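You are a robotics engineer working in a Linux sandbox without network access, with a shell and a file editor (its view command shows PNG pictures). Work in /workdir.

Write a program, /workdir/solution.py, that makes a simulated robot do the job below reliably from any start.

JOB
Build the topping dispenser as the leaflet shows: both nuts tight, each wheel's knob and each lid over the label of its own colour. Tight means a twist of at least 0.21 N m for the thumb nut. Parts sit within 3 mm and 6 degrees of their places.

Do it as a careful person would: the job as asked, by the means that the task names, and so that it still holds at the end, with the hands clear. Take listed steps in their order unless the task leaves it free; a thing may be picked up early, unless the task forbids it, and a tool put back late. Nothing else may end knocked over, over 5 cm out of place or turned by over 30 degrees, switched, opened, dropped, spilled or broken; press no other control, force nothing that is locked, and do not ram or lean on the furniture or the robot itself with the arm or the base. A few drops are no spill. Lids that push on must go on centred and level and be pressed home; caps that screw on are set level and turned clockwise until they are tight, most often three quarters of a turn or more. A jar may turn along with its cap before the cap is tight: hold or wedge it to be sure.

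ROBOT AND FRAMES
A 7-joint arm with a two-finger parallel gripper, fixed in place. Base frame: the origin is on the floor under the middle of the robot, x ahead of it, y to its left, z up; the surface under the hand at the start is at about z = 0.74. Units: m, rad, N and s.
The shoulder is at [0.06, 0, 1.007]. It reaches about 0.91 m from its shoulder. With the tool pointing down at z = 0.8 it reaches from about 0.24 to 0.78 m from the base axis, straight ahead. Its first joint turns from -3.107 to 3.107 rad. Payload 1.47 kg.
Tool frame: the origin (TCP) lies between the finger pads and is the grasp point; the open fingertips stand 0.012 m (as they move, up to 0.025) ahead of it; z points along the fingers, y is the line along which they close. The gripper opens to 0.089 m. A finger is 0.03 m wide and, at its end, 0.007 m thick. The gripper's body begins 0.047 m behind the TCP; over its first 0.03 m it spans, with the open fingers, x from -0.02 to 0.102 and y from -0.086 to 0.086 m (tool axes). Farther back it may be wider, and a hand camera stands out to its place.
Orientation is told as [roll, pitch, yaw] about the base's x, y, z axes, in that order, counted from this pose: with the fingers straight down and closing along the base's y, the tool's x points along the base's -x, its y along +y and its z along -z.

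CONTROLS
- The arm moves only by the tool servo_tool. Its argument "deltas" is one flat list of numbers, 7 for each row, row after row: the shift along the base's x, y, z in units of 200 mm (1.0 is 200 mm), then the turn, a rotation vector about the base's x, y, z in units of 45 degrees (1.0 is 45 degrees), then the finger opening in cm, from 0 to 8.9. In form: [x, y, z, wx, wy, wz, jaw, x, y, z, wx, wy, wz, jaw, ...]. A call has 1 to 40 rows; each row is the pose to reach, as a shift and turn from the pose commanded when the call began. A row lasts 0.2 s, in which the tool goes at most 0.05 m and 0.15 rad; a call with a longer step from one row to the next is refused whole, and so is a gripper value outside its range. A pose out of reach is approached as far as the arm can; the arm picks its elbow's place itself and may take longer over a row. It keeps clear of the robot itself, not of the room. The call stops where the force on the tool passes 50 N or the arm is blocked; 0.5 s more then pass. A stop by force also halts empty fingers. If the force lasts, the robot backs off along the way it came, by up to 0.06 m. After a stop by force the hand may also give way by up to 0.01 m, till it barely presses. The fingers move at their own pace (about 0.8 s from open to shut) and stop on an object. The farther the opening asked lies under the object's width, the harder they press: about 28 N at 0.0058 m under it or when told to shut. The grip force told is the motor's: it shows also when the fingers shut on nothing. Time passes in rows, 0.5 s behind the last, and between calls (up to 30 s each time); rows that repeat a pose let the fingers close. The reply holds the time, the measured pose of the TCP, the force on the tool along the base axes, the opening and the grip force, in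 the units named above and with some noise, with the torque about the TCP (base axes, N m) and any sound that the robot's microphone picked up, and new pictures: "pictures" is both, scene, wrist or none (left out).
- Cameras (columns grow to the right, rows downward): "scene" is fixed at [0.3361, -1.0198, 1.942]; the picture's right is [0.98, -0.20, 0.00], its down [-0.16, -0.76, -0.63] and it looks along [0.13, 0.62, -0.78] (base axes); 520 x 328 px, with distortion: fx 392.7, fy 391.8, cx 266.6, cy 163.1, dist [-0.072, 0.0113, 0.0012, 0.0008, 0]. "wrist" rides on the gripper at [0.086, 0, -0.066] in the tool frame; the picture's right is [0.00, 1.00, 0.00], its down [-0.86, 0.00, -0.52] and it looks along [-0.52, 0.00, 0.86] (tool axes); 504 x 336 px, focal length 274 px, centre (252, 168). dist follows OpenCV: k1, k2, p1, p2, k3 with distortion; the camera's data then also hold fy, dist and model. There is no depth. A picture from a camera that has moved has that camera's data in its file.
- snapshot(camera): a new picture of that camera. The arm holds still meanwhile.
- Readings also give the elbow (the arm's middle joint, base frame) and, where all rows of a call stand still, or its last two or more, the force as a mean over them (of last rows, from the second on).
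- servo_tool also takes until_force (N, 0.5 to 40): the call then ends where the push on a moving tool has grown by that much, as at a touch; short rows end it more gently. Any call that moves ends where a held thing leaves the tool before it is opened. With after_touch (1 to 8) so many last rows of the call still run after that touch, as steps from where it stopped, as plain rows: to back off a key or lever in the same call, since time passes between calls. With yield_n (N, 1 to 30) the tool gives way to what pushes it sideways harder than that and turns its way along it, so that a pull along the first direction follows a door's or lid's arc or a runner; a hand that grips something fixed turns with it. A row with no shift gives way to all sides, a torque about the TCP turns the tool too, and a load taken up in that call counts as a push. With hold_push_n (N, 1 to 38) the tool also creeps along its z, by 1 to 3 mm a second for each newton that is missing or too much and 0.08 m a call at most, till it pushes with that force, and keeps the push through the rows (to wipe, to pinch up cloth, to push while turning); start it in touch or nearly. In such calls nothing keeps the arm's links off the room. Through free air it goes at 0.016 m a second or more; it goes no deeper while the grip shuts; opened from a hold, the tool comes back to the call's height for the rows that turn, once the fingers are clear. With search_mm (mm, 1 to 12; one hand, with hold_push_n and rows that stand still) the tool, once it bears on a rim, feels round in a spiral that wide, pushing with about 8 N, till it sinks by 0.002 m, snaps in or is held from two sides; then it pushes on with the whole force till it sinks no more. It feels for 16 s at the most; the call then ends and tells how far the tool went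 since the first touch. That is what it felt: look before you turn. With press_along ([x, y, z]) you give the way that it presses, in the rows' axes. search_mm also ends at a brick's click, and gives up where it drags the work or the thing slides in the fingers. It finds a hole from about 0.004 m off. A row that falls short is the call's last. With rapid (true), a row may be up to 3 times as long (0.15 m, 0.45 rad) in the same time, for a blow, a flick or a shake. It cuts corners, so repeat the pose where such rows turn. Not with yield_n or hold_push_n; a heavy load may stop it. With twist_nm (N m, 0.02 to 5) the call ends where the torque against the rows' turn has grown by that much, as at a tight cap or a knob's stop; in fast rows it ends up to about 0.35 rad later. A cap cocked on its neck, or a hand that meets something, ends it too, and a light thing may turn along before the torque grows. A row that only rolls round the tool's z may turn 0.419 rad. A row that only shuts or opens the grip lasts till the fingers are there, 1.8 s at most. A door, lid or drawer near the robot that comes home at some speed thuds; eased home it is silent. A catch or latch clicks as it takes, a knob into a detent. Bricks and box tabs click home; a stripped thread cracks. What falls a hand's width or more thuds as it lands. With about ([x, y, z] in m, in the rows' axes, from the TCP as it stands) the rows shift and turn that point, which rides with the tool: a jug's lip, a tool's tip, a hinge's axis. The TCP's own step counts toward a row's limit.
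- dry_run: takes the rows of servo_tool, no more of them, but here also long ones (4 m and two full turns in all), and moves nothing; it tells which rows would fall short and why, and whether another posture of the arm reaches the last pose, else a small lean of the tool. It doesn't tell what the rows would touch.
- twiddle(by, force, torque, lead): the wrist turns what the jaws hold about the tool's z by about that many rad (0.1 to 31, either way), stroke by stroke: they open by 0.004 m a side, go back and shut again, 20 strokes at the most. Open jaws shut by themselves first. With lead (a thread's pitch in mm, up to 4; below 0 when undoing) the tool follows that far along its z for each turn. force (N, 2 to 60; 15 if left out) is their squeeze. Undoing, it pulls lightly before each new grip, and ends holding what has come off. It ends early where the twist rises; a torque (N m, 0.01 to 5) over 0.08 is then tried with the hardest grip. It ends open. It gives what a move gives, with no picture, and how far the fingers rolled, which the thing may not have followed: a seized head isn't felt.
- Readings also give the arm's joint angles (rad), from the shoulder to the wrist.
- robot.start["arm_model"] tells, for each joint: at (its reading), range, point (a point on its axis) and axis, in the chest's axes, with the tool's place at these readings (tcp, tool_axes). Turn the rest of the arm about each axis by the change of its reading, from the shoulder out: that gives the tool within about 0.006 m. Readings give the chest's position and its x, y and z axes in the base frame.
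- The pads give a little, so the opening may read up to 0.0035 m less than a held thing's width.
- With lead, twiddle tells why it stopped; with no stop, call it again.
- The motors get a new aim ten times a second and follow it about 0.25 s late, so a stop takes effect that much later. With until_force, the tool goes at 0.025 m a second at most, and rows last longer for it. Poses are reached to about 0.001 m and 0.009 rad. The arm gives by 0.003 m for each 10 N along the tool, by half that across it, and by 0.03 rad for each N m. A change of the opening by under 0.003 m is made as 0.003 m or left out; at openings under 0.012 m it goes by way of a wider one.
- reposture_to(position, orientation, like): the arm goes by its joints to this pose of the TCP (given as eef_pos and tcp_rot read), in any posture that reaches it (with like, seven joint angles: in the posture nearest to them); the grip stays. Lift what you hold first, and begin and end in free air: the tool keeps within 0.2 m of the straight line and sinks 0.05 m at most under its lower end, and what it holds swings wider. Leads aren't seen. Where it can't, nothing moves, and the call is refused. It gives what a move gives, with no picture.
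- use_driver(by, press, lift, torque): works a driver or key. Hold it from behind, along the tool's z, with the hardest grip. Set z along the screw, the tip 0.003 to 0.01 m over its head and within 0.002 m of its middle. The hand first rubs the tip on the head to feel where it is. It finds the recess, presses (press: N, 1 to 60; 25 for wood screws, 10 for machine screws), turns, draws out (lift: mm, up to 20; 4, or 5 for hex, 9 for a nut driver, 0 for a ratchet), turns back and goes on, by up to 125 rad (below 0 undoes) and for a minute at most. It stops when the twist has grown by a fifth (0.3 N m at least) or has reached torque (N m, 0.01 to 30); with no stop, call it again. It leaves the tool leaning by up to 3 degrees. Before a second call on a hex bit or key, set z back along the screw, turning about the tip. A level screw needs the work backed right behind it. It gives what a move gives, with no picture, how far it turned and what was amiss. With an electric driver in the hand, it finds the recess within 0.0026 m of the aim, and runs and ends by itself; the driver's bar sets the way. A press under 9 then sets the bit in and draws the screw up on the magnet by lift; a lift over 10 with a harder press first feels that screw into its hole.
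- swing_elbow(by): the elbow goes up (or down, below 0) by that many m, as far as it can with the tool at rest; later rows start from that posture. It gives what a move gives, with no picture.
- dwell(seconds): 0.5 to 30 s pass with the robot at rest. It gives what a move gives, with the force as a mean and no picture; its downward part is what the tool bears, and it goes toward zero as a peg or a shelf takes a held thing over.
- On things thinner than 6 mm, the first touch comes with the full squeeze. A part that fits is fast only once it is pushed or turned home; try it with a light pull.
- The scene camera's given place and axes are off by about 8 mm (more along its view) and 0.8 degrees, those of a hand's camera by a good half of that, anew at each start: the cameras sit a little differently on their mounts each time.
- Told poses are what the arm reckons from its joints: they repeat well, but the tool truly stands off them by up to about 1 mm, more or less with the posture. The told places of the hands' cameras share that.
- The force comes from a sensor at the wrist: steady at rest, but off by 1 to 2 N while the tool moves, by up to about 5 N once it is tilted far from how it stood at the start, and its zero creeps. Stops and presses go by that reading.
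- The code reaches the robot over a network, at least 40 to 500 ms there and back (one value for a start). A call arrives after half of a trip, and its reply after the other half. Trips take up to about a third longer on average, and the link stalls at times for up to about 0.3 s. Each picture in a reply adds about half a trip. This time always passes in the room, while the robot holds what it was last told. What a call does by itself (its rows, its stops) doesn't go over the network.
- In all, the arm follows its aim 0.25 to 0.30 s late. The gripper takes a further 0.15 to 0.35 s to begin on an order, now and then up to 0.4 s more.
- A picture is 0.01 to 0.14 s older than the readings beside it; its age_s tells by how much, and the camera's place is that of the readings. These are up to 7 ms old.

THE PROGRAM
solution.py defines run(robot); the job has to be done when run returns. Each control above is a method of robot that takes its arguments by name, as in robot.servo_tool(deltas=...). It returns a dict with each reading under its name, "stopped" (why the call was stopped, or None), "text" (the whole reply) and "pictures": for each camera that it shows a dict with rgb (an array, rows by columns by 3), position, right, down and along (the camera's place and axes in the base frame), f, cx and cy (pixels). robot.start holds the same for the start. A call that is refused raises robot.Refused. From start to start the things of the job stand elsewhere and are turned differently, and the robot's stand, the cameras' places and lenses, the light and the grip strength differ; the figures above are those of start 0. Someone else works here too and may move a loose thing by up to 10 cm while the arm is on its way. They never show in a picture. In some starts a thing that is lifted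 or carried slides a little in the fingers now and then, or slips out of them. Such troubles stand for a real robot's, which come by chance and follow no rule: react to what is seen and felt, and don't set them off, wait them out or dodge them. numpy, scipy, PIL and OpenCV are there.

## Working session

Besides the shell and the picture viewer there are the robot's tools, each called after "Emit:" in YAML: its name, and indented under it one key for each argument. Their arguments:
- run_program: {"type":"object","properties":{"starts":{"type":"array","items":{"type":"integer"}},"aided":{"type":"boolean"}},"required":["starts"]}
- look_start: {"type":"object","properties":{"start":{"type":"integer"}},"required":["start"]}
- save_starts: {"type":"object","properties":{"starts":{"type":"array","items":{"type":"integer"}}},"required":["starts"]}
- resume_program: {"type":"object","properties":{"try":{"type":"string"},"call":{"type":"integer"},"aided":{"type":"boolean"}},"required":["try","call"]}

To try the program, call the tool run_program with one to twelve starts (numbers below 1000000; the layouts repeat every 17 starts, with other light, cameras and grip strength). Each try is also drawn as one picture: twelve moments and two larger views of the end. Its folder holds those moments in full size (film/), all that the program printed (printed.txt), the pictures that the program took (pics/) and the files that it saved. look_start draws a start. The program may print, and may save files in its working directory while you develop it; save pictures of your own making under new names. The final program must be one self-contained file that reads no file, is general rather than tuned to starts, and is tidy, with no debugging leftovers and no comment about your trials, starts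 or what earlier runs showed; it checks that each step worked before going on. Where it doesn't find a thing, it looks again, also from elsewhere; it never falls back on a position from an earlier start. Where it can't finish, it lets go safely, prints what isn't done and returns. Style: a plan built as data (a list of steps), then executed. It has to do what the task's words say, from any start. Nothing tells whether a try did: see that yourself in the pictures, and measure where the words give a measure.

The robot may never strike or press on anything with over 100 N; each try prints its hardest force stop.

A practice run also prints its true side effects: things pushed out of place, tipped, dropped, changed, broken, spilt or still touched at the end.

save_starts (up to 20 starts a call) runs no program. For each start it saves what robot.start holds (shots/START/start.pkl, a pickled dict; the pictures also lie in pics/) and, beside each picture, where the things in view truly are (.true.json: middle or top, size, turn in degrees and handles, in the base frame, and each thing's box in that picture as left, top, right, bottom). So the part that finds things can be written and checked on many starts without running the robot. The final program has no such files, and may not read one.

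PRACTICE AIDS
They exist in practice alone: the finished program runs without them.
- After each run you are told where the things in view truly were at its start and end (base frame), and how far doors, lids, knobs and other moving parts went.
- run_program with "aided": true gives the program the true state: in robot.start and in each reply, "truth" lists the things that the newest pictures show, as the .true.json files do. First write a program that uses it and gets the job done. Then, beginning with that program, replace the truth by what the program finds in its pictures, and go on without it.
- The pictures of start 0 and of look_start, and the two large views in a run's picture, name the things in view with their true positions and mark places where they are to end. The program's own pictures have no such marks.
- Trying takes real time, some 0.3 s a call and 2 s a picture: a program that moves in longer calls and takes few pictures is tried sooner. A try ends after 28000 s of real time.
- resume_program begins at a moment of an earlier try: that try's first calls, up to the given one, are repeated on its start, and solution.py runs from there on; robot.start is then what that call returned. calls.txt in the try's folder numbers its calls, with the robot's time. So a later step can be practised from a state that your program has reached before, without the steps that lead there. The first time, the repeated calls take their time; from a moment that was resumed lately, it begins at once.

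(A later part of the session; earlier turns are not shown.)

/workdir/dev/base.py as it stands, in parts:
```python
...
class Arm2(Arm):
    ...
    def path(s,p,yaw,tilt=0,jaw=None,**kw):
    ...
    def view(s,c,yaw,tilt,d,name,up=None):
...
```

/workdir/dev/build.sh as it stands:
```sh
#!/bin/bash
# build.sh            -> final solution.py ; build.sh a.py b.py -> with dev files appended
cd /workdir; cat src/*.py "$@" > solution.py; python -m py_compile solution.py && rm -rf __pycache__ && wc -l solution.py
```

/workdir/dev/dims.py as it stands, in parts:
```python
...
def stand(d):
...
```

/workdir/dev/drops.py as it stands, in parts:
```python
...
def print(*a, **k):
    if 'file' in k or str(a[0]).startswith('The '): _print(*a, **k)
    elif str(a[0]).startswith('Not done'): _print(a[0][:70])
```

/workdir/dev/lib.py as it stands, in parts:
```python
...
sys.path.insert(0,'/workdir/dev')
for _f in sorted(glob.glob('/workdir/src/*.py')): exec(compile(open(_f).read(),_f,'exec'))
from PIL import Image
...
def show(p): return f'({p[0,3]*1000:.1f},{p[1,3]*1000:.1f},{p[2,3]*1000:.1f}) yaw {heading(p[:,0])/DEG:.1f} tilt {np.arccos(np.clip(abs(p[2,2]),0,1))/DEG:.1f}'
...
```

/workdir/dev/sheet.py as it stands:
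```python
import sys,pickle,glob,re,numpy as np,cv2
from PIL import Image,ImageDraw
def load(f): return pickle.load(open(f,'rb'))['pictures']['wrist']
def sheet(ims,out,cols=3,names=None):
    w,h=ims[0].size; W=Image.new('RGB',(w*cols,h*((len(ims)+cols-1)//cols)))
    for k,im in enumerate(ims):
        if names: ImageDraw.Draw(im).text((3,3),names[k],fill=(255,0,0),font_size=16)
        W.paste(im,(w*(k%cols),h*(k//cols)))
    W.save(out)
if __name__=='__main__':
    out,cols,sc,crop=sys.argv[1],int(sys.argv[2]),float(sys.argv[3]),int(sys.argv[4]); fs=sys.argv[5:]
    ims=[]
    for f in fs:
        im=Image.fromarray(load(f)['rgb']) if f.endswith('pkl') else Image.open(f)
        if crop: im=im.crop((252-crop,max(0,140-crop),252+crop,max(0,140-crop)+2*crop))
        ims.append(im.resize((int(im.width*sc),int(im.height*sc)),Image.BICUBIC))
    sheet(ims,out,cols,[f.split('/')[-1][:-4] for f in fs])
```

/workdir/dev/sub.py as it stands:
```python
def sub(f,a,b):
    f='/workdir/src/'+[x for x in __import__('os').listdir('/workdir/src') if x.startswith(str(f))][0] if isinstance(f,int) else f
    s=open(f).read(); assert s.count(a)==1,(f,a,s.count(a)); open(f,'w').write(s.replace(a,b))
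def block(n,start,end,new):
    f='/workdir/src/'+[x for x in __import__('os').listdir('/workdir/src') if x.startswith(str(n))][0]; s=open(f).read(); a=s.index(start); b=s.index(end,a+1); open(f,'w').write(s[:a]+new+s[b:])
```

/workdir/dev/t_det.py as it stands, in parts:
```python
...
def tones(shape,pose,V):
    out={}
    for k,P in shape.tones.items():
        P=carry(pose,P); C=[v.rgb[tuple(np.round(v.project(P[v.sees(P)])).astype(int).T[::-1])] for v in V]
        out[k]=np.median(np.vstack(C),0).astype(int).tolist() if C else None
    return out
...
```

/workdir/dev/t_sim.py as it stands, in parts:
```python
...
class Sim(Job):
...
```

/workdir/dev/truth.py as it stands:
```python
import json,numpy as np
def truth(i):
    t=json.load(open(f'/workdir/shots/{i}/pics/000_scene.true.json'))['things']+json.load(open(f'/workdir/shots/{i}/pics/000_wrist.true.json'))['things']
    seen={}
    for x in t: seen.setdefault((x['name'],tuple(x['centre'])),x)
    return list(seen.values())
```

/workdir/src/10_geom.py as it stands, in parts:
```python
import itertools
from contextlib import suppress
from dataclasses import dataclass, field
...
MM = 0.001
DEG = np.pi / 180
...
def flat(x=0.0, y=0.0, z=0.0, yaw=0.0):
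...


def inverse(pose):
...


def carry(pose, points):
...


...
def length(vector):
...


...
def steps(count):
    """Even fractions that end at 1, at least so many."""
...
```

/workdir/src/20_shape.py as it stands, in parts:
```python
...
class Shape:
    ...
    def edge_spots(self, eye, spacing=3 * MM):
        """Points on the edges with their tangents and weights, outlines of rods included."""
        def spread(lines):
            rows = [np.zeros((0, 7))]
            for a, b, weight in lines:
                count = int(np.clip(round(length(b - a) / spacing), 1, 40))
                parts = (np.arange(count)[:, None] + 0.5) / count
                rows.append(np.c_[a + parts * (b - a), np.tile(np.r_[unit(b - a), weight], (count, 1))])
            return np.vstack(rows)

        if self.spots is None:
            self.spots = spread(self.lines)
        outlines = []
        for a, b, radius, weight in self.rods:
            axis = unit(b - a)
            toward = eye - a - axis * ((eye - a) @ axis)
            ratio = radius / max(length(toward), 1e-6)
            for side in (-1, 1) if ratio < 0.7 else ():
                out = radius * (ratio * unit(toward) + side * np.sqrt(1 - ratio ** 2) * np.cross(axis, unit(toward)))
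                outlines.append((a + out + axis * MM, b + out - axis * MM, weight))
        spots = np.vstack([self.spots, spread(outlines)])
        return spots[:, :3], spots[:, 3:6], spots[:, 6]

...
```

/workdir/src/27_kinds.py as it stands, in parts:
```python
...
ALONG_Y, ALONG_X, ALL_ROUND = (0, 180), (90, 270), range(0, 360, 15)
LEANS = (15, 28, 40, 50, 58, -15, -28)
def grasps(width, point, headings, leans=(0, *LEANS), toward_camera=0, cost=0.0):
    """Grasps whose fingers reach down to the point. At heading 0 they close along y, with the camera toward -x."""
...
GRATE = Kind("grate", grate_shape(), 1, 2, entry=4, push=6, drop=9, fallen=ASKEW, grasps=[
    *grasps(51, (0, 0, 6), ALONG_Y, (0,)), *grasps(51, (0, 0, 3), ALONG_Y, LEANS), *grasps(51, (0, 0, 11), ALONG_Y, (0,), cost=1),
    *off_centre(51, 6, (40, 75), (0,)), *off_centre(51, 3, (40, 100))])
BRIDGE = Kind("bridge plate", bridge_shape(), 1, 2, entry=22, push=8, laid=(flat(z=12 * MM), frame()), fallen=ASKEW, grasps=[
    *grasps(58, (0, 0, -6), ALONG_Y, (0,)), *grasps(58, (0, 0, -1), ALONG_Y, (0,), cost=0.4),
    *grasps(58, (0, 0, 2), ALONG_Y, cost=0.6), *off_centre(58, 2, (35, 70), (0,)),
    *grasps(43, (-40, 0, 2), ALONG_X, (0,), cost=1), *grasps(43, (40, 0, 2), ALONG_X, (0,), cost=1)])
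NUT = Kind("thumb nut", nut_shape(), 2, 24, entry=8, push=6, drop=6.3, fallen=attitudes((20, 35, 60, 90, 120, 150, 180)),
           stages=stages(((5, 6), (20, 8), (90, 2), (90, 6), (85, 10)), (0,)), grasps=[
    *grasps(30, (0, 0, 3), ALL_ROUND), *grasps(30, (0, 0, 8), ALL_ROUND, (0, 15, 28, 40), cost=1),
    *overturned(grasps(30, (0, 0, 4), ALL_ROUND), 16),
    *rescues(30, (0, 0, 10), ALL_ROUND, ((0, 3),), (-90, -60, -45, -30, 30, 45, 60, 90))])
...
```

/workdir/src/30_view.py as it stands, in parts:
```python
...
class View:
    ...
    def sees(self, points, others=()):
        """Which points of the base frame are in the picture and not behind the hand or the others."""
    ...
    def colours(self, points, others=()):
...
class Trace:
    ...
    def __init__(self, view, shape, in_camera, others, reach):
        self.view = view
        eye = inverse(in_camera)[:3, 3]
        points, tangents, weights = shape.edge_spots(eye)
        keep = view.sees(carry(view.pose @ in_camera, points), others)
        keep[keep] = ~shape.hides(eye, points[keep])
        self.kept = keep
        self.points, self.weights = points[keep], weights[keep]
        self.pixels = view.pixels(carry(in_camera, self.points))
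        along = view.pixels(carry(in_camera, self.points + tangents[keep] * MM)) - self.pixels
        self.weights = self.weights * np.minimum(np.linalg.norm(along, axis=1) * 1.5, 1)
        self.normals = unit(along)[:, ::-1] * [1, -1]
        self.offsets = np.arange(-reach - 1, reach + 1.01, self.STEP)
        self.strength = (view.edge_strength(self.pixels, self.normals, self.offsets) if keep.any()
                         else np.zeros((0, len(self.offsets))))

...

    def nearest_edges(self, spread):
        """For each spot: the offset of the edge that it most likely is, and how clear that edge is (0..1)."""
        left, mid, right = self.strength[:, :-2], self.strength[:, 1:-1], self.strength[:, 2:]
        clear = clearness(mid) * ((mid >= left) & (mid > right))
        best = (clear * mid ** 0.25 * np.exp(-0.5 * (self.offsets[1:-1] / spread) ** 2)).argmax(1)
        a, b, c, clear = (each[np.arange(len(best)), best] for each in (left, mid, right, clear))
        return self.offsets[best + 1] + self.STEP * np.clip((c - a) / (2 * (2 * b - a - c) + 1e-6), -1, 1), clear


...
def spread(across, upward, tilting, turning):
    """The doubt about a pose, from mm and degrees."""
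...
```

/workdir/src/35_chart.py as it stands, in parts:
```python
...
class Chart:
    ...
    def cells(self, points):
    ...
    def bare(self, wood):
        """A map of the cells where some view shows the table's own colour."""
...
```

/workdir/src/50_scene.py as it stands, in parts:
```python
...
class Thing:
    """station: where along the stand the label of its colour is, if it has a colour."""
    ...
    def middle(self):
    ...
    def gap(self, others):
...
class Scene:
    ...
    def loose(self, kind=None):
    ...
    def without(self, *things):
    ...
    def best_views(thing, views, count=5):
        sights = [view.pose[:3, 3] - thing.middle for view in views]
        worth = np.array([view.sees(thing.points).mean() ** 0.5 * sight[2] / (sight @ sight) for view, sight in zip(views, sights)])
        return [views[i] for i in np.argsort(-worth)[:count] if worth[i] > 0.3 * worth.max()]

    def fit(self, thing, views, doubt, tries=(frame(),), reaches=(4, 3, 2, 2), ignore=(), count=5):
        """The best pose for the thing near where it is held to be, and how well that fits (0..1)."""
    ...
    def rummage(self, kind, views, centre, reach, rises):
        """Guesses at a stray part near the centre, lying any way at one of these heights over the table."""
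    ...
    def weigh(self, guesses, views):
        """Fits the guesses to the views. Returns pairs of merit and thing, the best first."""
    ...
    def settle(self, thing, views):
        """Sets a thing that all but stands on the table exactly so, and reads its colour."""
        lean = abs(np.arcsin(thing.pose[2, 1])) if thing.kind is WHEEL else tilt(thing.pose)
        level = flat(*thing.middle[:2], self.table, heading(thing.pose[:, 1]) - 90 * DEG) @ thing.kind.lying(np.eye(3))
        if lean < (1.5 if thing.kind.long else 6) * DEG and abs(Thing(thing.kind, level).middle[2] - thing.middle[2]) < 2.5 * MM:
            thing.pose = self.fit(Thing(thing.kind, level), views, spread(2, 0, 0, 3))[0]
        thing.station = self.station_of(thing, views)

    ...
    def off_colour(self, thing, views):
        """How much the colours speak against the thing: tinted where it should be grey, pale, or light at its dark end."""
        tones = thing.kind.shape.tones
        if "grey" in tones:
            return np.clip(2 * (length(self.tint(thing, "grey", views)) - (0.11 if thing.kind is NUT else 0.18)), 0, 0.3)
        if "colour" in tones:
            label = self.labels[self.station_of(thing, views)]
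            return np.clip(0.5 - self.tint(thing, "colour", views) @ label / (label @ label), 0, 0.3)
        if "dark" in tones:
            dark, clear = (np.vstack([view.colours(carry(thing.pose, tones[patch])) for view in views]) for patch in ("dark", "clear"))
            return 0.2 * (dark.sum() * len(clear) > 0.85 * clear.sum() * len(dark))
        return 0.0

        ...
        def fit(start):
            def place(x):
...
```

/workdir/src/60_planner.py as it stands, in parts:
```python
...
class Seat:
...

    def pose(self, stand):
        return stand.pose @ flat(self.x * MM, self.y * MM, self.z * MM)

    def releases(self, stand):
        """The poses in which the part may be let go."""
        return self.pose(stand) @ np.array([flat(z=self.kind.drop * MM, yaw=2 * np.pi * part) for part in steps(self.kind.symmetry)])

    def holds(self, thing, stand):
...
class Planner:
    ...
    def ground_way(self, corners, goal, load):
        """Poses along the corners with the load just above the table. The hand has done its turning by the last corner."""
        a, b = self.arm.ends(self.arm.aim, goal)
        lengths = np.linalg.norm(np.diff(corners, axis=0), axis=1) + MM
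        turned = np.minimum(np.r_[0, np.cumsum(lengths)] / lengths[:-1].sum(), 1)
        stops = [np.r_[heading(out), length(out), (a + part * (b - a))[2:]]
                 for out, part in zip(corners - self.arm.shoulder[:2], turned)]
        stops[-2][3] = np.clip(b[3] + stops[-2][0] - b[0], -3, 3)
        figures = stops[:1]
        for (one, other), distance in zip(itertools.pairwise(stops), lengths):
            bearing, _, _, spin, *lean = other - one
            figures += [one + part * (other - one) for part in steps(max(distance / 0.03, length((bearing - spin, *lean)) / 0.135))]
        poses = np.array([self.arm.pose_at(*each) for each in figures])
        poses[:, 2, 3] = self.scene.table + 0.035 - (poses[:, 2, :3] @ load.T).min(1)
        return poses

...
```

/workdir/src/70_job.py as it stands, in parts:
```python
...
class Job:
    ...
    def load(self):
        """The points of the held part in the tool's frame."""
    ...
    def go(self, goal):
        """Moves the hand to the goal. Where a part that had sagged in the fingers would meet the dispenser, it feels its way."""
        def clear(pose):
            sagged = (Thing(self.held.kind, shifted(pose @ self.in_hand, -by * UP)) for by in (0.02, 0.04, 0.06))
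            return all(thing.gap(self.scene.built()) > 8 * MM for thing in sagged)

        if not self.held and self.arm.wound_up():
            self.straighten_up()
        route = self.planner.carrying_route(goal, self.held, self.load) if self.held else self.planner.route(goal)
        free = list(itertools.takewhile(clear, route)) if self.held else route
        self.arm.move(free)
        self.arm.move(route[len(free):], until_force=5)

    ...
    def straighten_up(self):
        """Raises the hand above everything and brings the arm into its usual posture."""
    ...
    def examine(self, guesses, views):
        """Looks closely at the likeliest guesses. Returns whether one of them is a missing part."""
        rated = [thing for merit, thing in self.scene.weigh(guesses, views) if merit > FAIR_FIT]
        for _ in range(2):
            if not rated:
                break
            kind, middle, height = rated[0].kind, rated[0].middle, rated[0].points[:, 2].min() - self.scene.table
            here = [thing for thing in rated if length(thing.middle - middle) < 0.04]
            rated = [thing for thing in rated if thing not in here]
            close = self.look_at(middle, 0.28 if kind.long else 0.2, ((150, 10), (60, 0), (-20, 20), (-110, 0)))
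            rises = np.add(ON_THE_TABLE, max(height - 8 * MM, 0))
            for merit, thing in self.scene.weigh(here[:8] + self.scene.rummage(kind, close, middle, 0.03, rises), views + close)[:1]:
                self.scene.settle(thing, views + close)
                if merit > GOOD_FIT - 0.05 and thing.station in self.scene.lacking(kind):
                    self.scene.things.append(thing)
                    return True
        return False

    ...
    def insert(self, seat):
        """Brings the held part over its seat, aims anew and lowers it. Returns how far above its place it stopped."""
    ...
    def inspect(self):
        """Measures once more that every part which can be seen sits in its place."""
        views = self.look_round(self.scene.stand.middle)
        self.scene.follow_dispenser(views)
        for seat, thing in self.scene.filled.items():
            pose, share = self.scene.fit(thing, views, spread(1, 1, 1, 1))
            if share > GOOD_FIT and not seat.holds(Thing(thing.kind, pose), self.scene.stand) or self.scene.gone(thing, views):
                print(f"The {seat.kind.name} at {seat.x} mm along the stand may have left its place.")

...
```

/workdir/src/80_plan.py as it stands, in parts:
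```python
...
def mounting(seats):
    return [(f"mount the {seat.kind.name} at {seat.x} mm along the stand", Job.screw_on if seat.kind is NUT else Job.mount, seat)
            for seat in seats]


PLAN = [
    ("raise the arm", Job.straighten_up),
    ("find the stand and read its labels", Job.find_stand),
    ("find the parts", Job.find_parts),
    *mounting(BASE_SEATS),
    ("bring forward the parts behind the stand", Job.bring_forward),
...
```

```bash
cd /workdir && python - <<'E'
import sys,glob; sys.path.insert(0,'dev')
from sub import *
sub(10,"import itertools\n",'''"""Builds the topping dispenser as its leaflet shows.

The hand camera finds the stand and the parts: models of their edges are fitted to its pictures. For each seat a planner
chooses a grasp and a route; a part that cannot be mounted as it lies is first set down elsewhere. Each part is measured
before it is taken, again in the fingers, and once more in its seat. A step that goes wrong is tried again after a new
look round. The steps themselves are listed in PLAN, at the end of this file.
"""

import itertools
''')
sub(30,"        self.kept = keep\n","")
sub(20,"        def spread(lines):","        def dotted(lines):")
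sub(20,"self.spots = spread(self.lines)","self.spots = dotted(self.lines)")
sub(20,"[self.spots, spread(outlines)]","[self.spots, dotted(outlines)]")
sub(30,"def nearest_edges(self, spread):","def nearest_edges(self, width):")
sub(30,"(self.offsets[1:-1] / spread)","(self.offsets[1:-1] / width)")
sub(27,"""    *grasps(51, (0, 0, 6), ALONG_Y, (0,)), *grasps(51, (0, 0, 3), ALONG_Y, LEANS), *grasps(51, (0, 0, 11), ALONG_Y, (0,), cost=1),
    *off_centre""","""    *grasps(51, (0, 0, 6), ALONG_Y, (0,)), *grasps(51, (0, 0, 3), ALONG_Y, LEANS),
    *grasps(51, (0, 0, 11), ALONG_Y, (0,), cost=1), *off_centre""")
sub(50,"""        sights = [view.pose[:3, 3] - thing.middle for view in views]
        worth = np.array([view.sees(thing.points).mean() ** 0.5 * sight[2] / (sight @ sight) for view, sight in zip(views, sights)])
""","""        \"\"\"The views that show the thing most fully, steeply and closely.\"\"\"
        sights = np.array([view.pose[:3, 3] - thing.middle for view in views])
        worth = np.sqrt([view.sees(thing.points).mean() for view in views]) * sights[:, 2] / (sights ** 2).sum(1)
""")
sub(50,"""        if lean < (1.5 if thing.kind.long else 6) * DEG and abs(Thing(thing.kind, level).middle[2] - thing.middle[2]) < 2.5 * MM:
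            thing.pose = self.fit(Thing(thing.kind, level), views, spread(2, 0, 0, 3))[0]
""","""        standing = Thing(thing.kind, level)
        if lean < (1.5 if thing.kind.long else 6) * DEG and abs(standing.middle[2] - thing.middle[2]) < 2.5 * MM:
            thing.pose = self.fit(standing, views, spread(2, 0, 0, 3))[0]
""")
sub(50,"""            dark, clear = (np.vstack([view.colours(carry(thing.pose, tones[patch])) for view in views]) for patch in ("dark", "clear"))
""","""            dark, clear = (np.vstack([view.colours(carry(thing.pose, tones[patch])) for view in views])
                           for patch in ("dark", "clear"))
""")
sub(60,"""        return self.pose(stand) @ np.array([flat(z=self.kind.drop * MM, yaw=2 * np.pi * part) for part in steps(self.kind.symmetry)])
""","""        yaws = 2 * np.pi * steps(self.kind.symmetry)
        return self.pose(stand) @ np.array([flat(z=self.kind.drop * MM, yaw=yaw) for yaw in yaws])
""")
sub(60,"""            figures += [one + part * (other - one) for part in steps(max(distance / 0.03, length((bearing - spin, *lean)) / 0.135))]
""","""            count = max(distance / 0.03, length((bearing - spin, *lean)) / 0.135)
            figures += [one + part * (other - one) for part in steps(count)]
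""")
sub(70,'''"""Moves the hand to the goal. Where a part that had sagged in the fingers would meet the dispenser, it feels its way."""''',
 '''"""Moves the hand to the goal. It feels its way where a part that sags in the fingers could meet the dispenser."""''')
sub(70,"""            for merit, thing in self.scene.weigh(here[:8] + self.scene.rummage(kind, close, middle, 0.03, rises), views + close)[:1]:
""","""            here = here[:8] + self.scene.rummage(kind, close, middle, 0.03, rises)
            for merit, thing in self.scene.weigh(here, views + close)[:1]:
""")
sub(80,"""    return [(f"mount the {seat.kind.name} at {seat.x} mm along the stand", Job.screw_on if seat.kind is NUT else Job.mount, seat)
            for seat in seats]
""","""    return [(f"mount {seat}", Job.screw_on if seat.kind is NUT else Job.mount, seat) for seat in seats]
""")
sub(60,"""    def pose(self, stand):
        return stand.pose @ flat(""","""    def __str__(self):
        side = "" if self.kind.count == 1 else "left " if self.x < 0 else "right " if self.x > 0 else "middle "
        return f"the {side}{self.kind.name}"

    def pose(self, stand):
        return stand.pose @ flat(""")
sub(70,"""print(f"The {seat.kind.name} at {seat.x} mm along the stand may have left its place.")""","""print(f"Not sure that {seat} is still in its place.")""")
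for f in sorted(glob.glob('src/*.py')):
    s=open(f).read().rstrip('\n')+('\n' if '80_' in f else '\n\n\n'); open(f,'w').write(s)
E
cat dev/brief.py; python - <<'E'
import sys; sys.path.insert(0,'/workdir/dev')
from lib import *
seen=set()
for d in sorted(glob.glob('runs/01[457]_*'))[::-1]:
    n=int(d.split('start')[1])%17
    if n in seen: continue
    L=pickle.load(open(d+'/log.pkl','rb')); st=[l for l in L if l['name']=='state']
    if not st: continue
    seen.add(n); T=st[0]['things']; S=T[0][1]
    P=np.array([p[:2,3] for k,p,*_ in T if k not in('stand','leaflet')]); Q=carry(inverse(S),np.c_[P,np.zeros(len(P))])
    lf=[show(inverse(S)@p) for k,p,*_ in T if k=='leaflet']
    print(n,show(S)[:32],'in stand x',Q[:,0].min().round(2),Q[:,0].max().round(2),'y',Q[:,1].min().round(2),Q[:,1].max().round(2),'base x',P[:,0].min().round(2),P[:,0].max().round(2),'y',P[:,1].min().round(2),P[:,1].max().round(2),lf and lf[0][:28])
E
```

```text
import sys,re
for d in sys.argv[1:]:
    out=[]; last=''
    for l in open(f'/workdir/runs/{d}/note.txt'):
        n,_,t=l.strip().partition(' '); t=t.strip(); n=n.strip('[]')
        t=re.sub(r'(\d)\.\d\b',r'\1',t).replace('paddle ','').replace('thumb ','').replace(' plate','').replace('crumb ','')
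        if t.startswith('MOUNT'): last=' '.join(t.split()[1:3]); continue
        if t.startswith('TROUBLE'):
            if t.endswith('fell') or 'practice' in t: continue
            t='!'+t[8:70].replace('the ','')
        elif t.startswith('FOUND'): t='found '+re.sub(r' +',' ',re.sub(r'None|0\.00|\.','',t[6:]))
        elif t.startswith(('PARK','PUSH')): k=re.findall(r'tilt (\d+)',t); t=' '.join(t.split()[:2])+(f' t{k[0]}>{k[1]}' if k!=['0','0'] else '')
        elif t.startswith('DROP'): t=t.replace(' of ','/').replace('height ','h')
        elif t.startswith('review gone [('): t='gone '+','.join(re.findall(r"\('(\w+)",t.split('new')[0]))
        elif t.startswith('stock') and not t.endswith('[] leaflet'): pass
        elif t.startswith('INSPECTED'): pass
        else: continue
        out.append((f'<{last}> ' if last else '')+f'{n} {t}'); last=''
    print('==',d,'; '.join(out))
6 (462.2,13.6,740.1) yaw -93.4 til in stand x -0.45 0.46 y -0.15 0.23 base x 0.29 0.7 y -0.44 0.47 (98.2,208.4,5.6) yaw -0.2 ti
0 (501.3,-0.1,740.1) yaw -80.2 til in stand x -0.43 0.56 y -0.14 0.29 base x 0.31 0.72 y -0.56 0.44 (21.2,242.4,7.7) yaw 3.0 til
15 (476.4,23.5,740.1) yaw -100.2 ti in stand x -0.47 0.51 y -0.16 0.24 base x 0.26 0.71 y -0.46 0.51 (-7.9,255.4,5.7) yaw -3.0 ti
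14 (579.4,-50.1,740.7) yaw -100.8 t in stand x -0.44 0.43 y -0.14 0.22 base x 0.37 0.87 y -0.45 0.41 (57.5,251.6,4.3) yaw 8.6 til
10 (501.8,-220.6,740.3) yaw -132.4  in stand x -0.43 0.32 y -0.19 0.21 base x 0.18 0.88 y -0.56 0.18 (33.8,242.6,5.5) yaw 2.7 til
8 (483.7,22.3,740.3) yaw -90.4 til in stand x -0.47 0.51 y -0.15 0.24 base x 0.33 0.73 y -0.49 0.5 (-76.1,268.8,4.5) yaw 1.3 ti
4 (447.0,-322.7,739.4) yaw -92.8 t in stand x -0.48 0.36 y -0.16 0.21 base x 0.27 0.67 y -0.67 0.16 (-58.3,211.5,5.0) yaw -6.2 t
1 (501.2,-23.4,739.9) yaw -85.7 ti in stand x -0.42 0.46 y -0.15 0.26 base x 0.34 0.75 y -0.5 0.4 (-10.8,228.6,4.2) yaw 0.5 ti
11 (555.8,-60.9,740.7) yaw -100.5 t in stand x -0.41 0.51 y -0.17 0.24 base x 0.31 0.87 y -0.54 0.37 (2.9,247.8,5.0) yaw 1.2 tilt
5 (569.2,89.1,741.2) yaw -88.7 til in stand x -0.44 0.51 y -0.22 0.19 base x 0.34 0.77 y -0.42 0.53 (53.2,236.6,4.8) yaw 9.8 til
3 (570.4,13.0,739.9) yaw -93.4 til in stand x -0.41 0.51 y -0.17 0.25 base x 0.4 0.84 y -0.49 0.43 (37.5,246.9,5.7) yaw -0.3 ti
2 (592.1,-20.6,740.2) yaw -77.2 ti in stand x -0.43 0.43 y -0.2 0.21 base x 0.38 0.77 y -0.49 0.42 (-11.3,241.4,4.4) yaw -3.5 t
16 (588.3,48.4,740.6) yaw -96.1 til in stand x -0.43 0.52 y -0.2 0.24 base x 0.42 0.86 y -0.46 0.49 (3.4,228.8,4.9) yaw 11.5 til
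13 (343.1,-382.1,739.5) yaw -142.7  in stand x -0.4 0.47 y -0.18 0.29 base x -0.12 0.76 y -0.63 -0.03 (-9.2,254.9,6.0) yaw -7.8 ti
12 (387.7,288.2,740.1) yaw -79.8 ti in stand x -0.44 0.47 y -0.17 0.21 base x 0.17 0.65 y -0.19 0.74 (-99.3,272.9,5.2) yaw -0.1 t
9 (571.5,133.4,739.7) yaw -79.0 ti in stand x -0.45 0.45 y -0.21 0.19 base x 0.37 0.73 y -0.35 0.61 (11.8,206.8,5.8) yaw -5.1 ti
7 (572.2,67.1,740.0) yaw -97.1 til in stand x -0.38 0.51 y -0.16 0.23 base x 0.42 0.81 y -0.44 0.46 (-19.5,256.7,4.7) yaw 8.0 ti
```

```bash
cd /workdir && cat > dev/t_rand.py <<'E'
"""kinematic dry run on shuffled layouts: python dev/t_rand.py a b"""
import sys; sys.path.insert(0,'/workdir/dev')
from t_sim import *
RUNS={}
for d in sorted(glob.glob('/workdir/runs/01[457]_*')): RUNS[int(d.split('start')[1])%17]=d.split('/')[-1]
def make(seed):
    rng=np.random.default_rng(seed); j=Sim(RUNS[seed%17]); s=j.scene; sh=j.arm.shoulder
    movable=[t for t in s.loose() if t.kind is not BRIDGE]; fixed=s.without(*movable)
    for _ in range(50):
        placed=list(fixed)
        for t in movable:
            for _ in range(3000):
                p=s.stand.pose@flat(rng.uniform(-.48,.54),rng.uniform(-.21,.27),0,rng.uniform(-np.pi,np.pi)); t.pose=p
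                c=s.chart.cells(t.points)
                if .22<length((p[:3,3]-sh)[:2])<.87 and s.area[c[:,1],c[:,0]].all() and s.bare[c[:,1],c[:,0]].mean()>.9 and min(t.gap(placed),min(o.gap([t]) for o in placed))>GAP: break
            else: break
            placed.append(t)
        else: return j
GAP=float(sys.argv[3]) if len(sys.argv)>3 else .025
if __name__=='__main__':
    for i in range(int(sys.argv[1]),int(sys.argv[2])):
        j=make(i)
        if j is None: continue
        j.straighten_up(); t0=time.time()
        for title,action,*args in PLAN[3:-1]:
            try: getattr(j,action.__name__)(*args)
            except Trouble as e: j.out.append(f'TROUBLE {title}: {e}'); break
        print(i,f'cpu {time.time()-t0:.0f}',sum(o.startswith('park') for o in j.out),' | '.join(o for o in j.out if not o.startswith(('park','SPIN [-2.6] None'))),flush=True)
E
python - <<'E'
import sys; sys.path.insert(0,'/workdir/dev')
from t_rand import *
print([round(1000*min(t.gap(j.scene.without(t)) for t in j.scene.loose())) for j in (Sim(RUNS[i]) for i in range(0,17,2))])
E
dev/build.sh dev/wrap.py dev/trace.py; (OMP_NUM_THREADS=1 nohup python dev/t_rand.py 0 70 > /tmp/rand.txt 2>&1 &)
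```

```text
[15, -5, 21, 18, 20, 23, 22, 27, 20]
2132 solution.py
```

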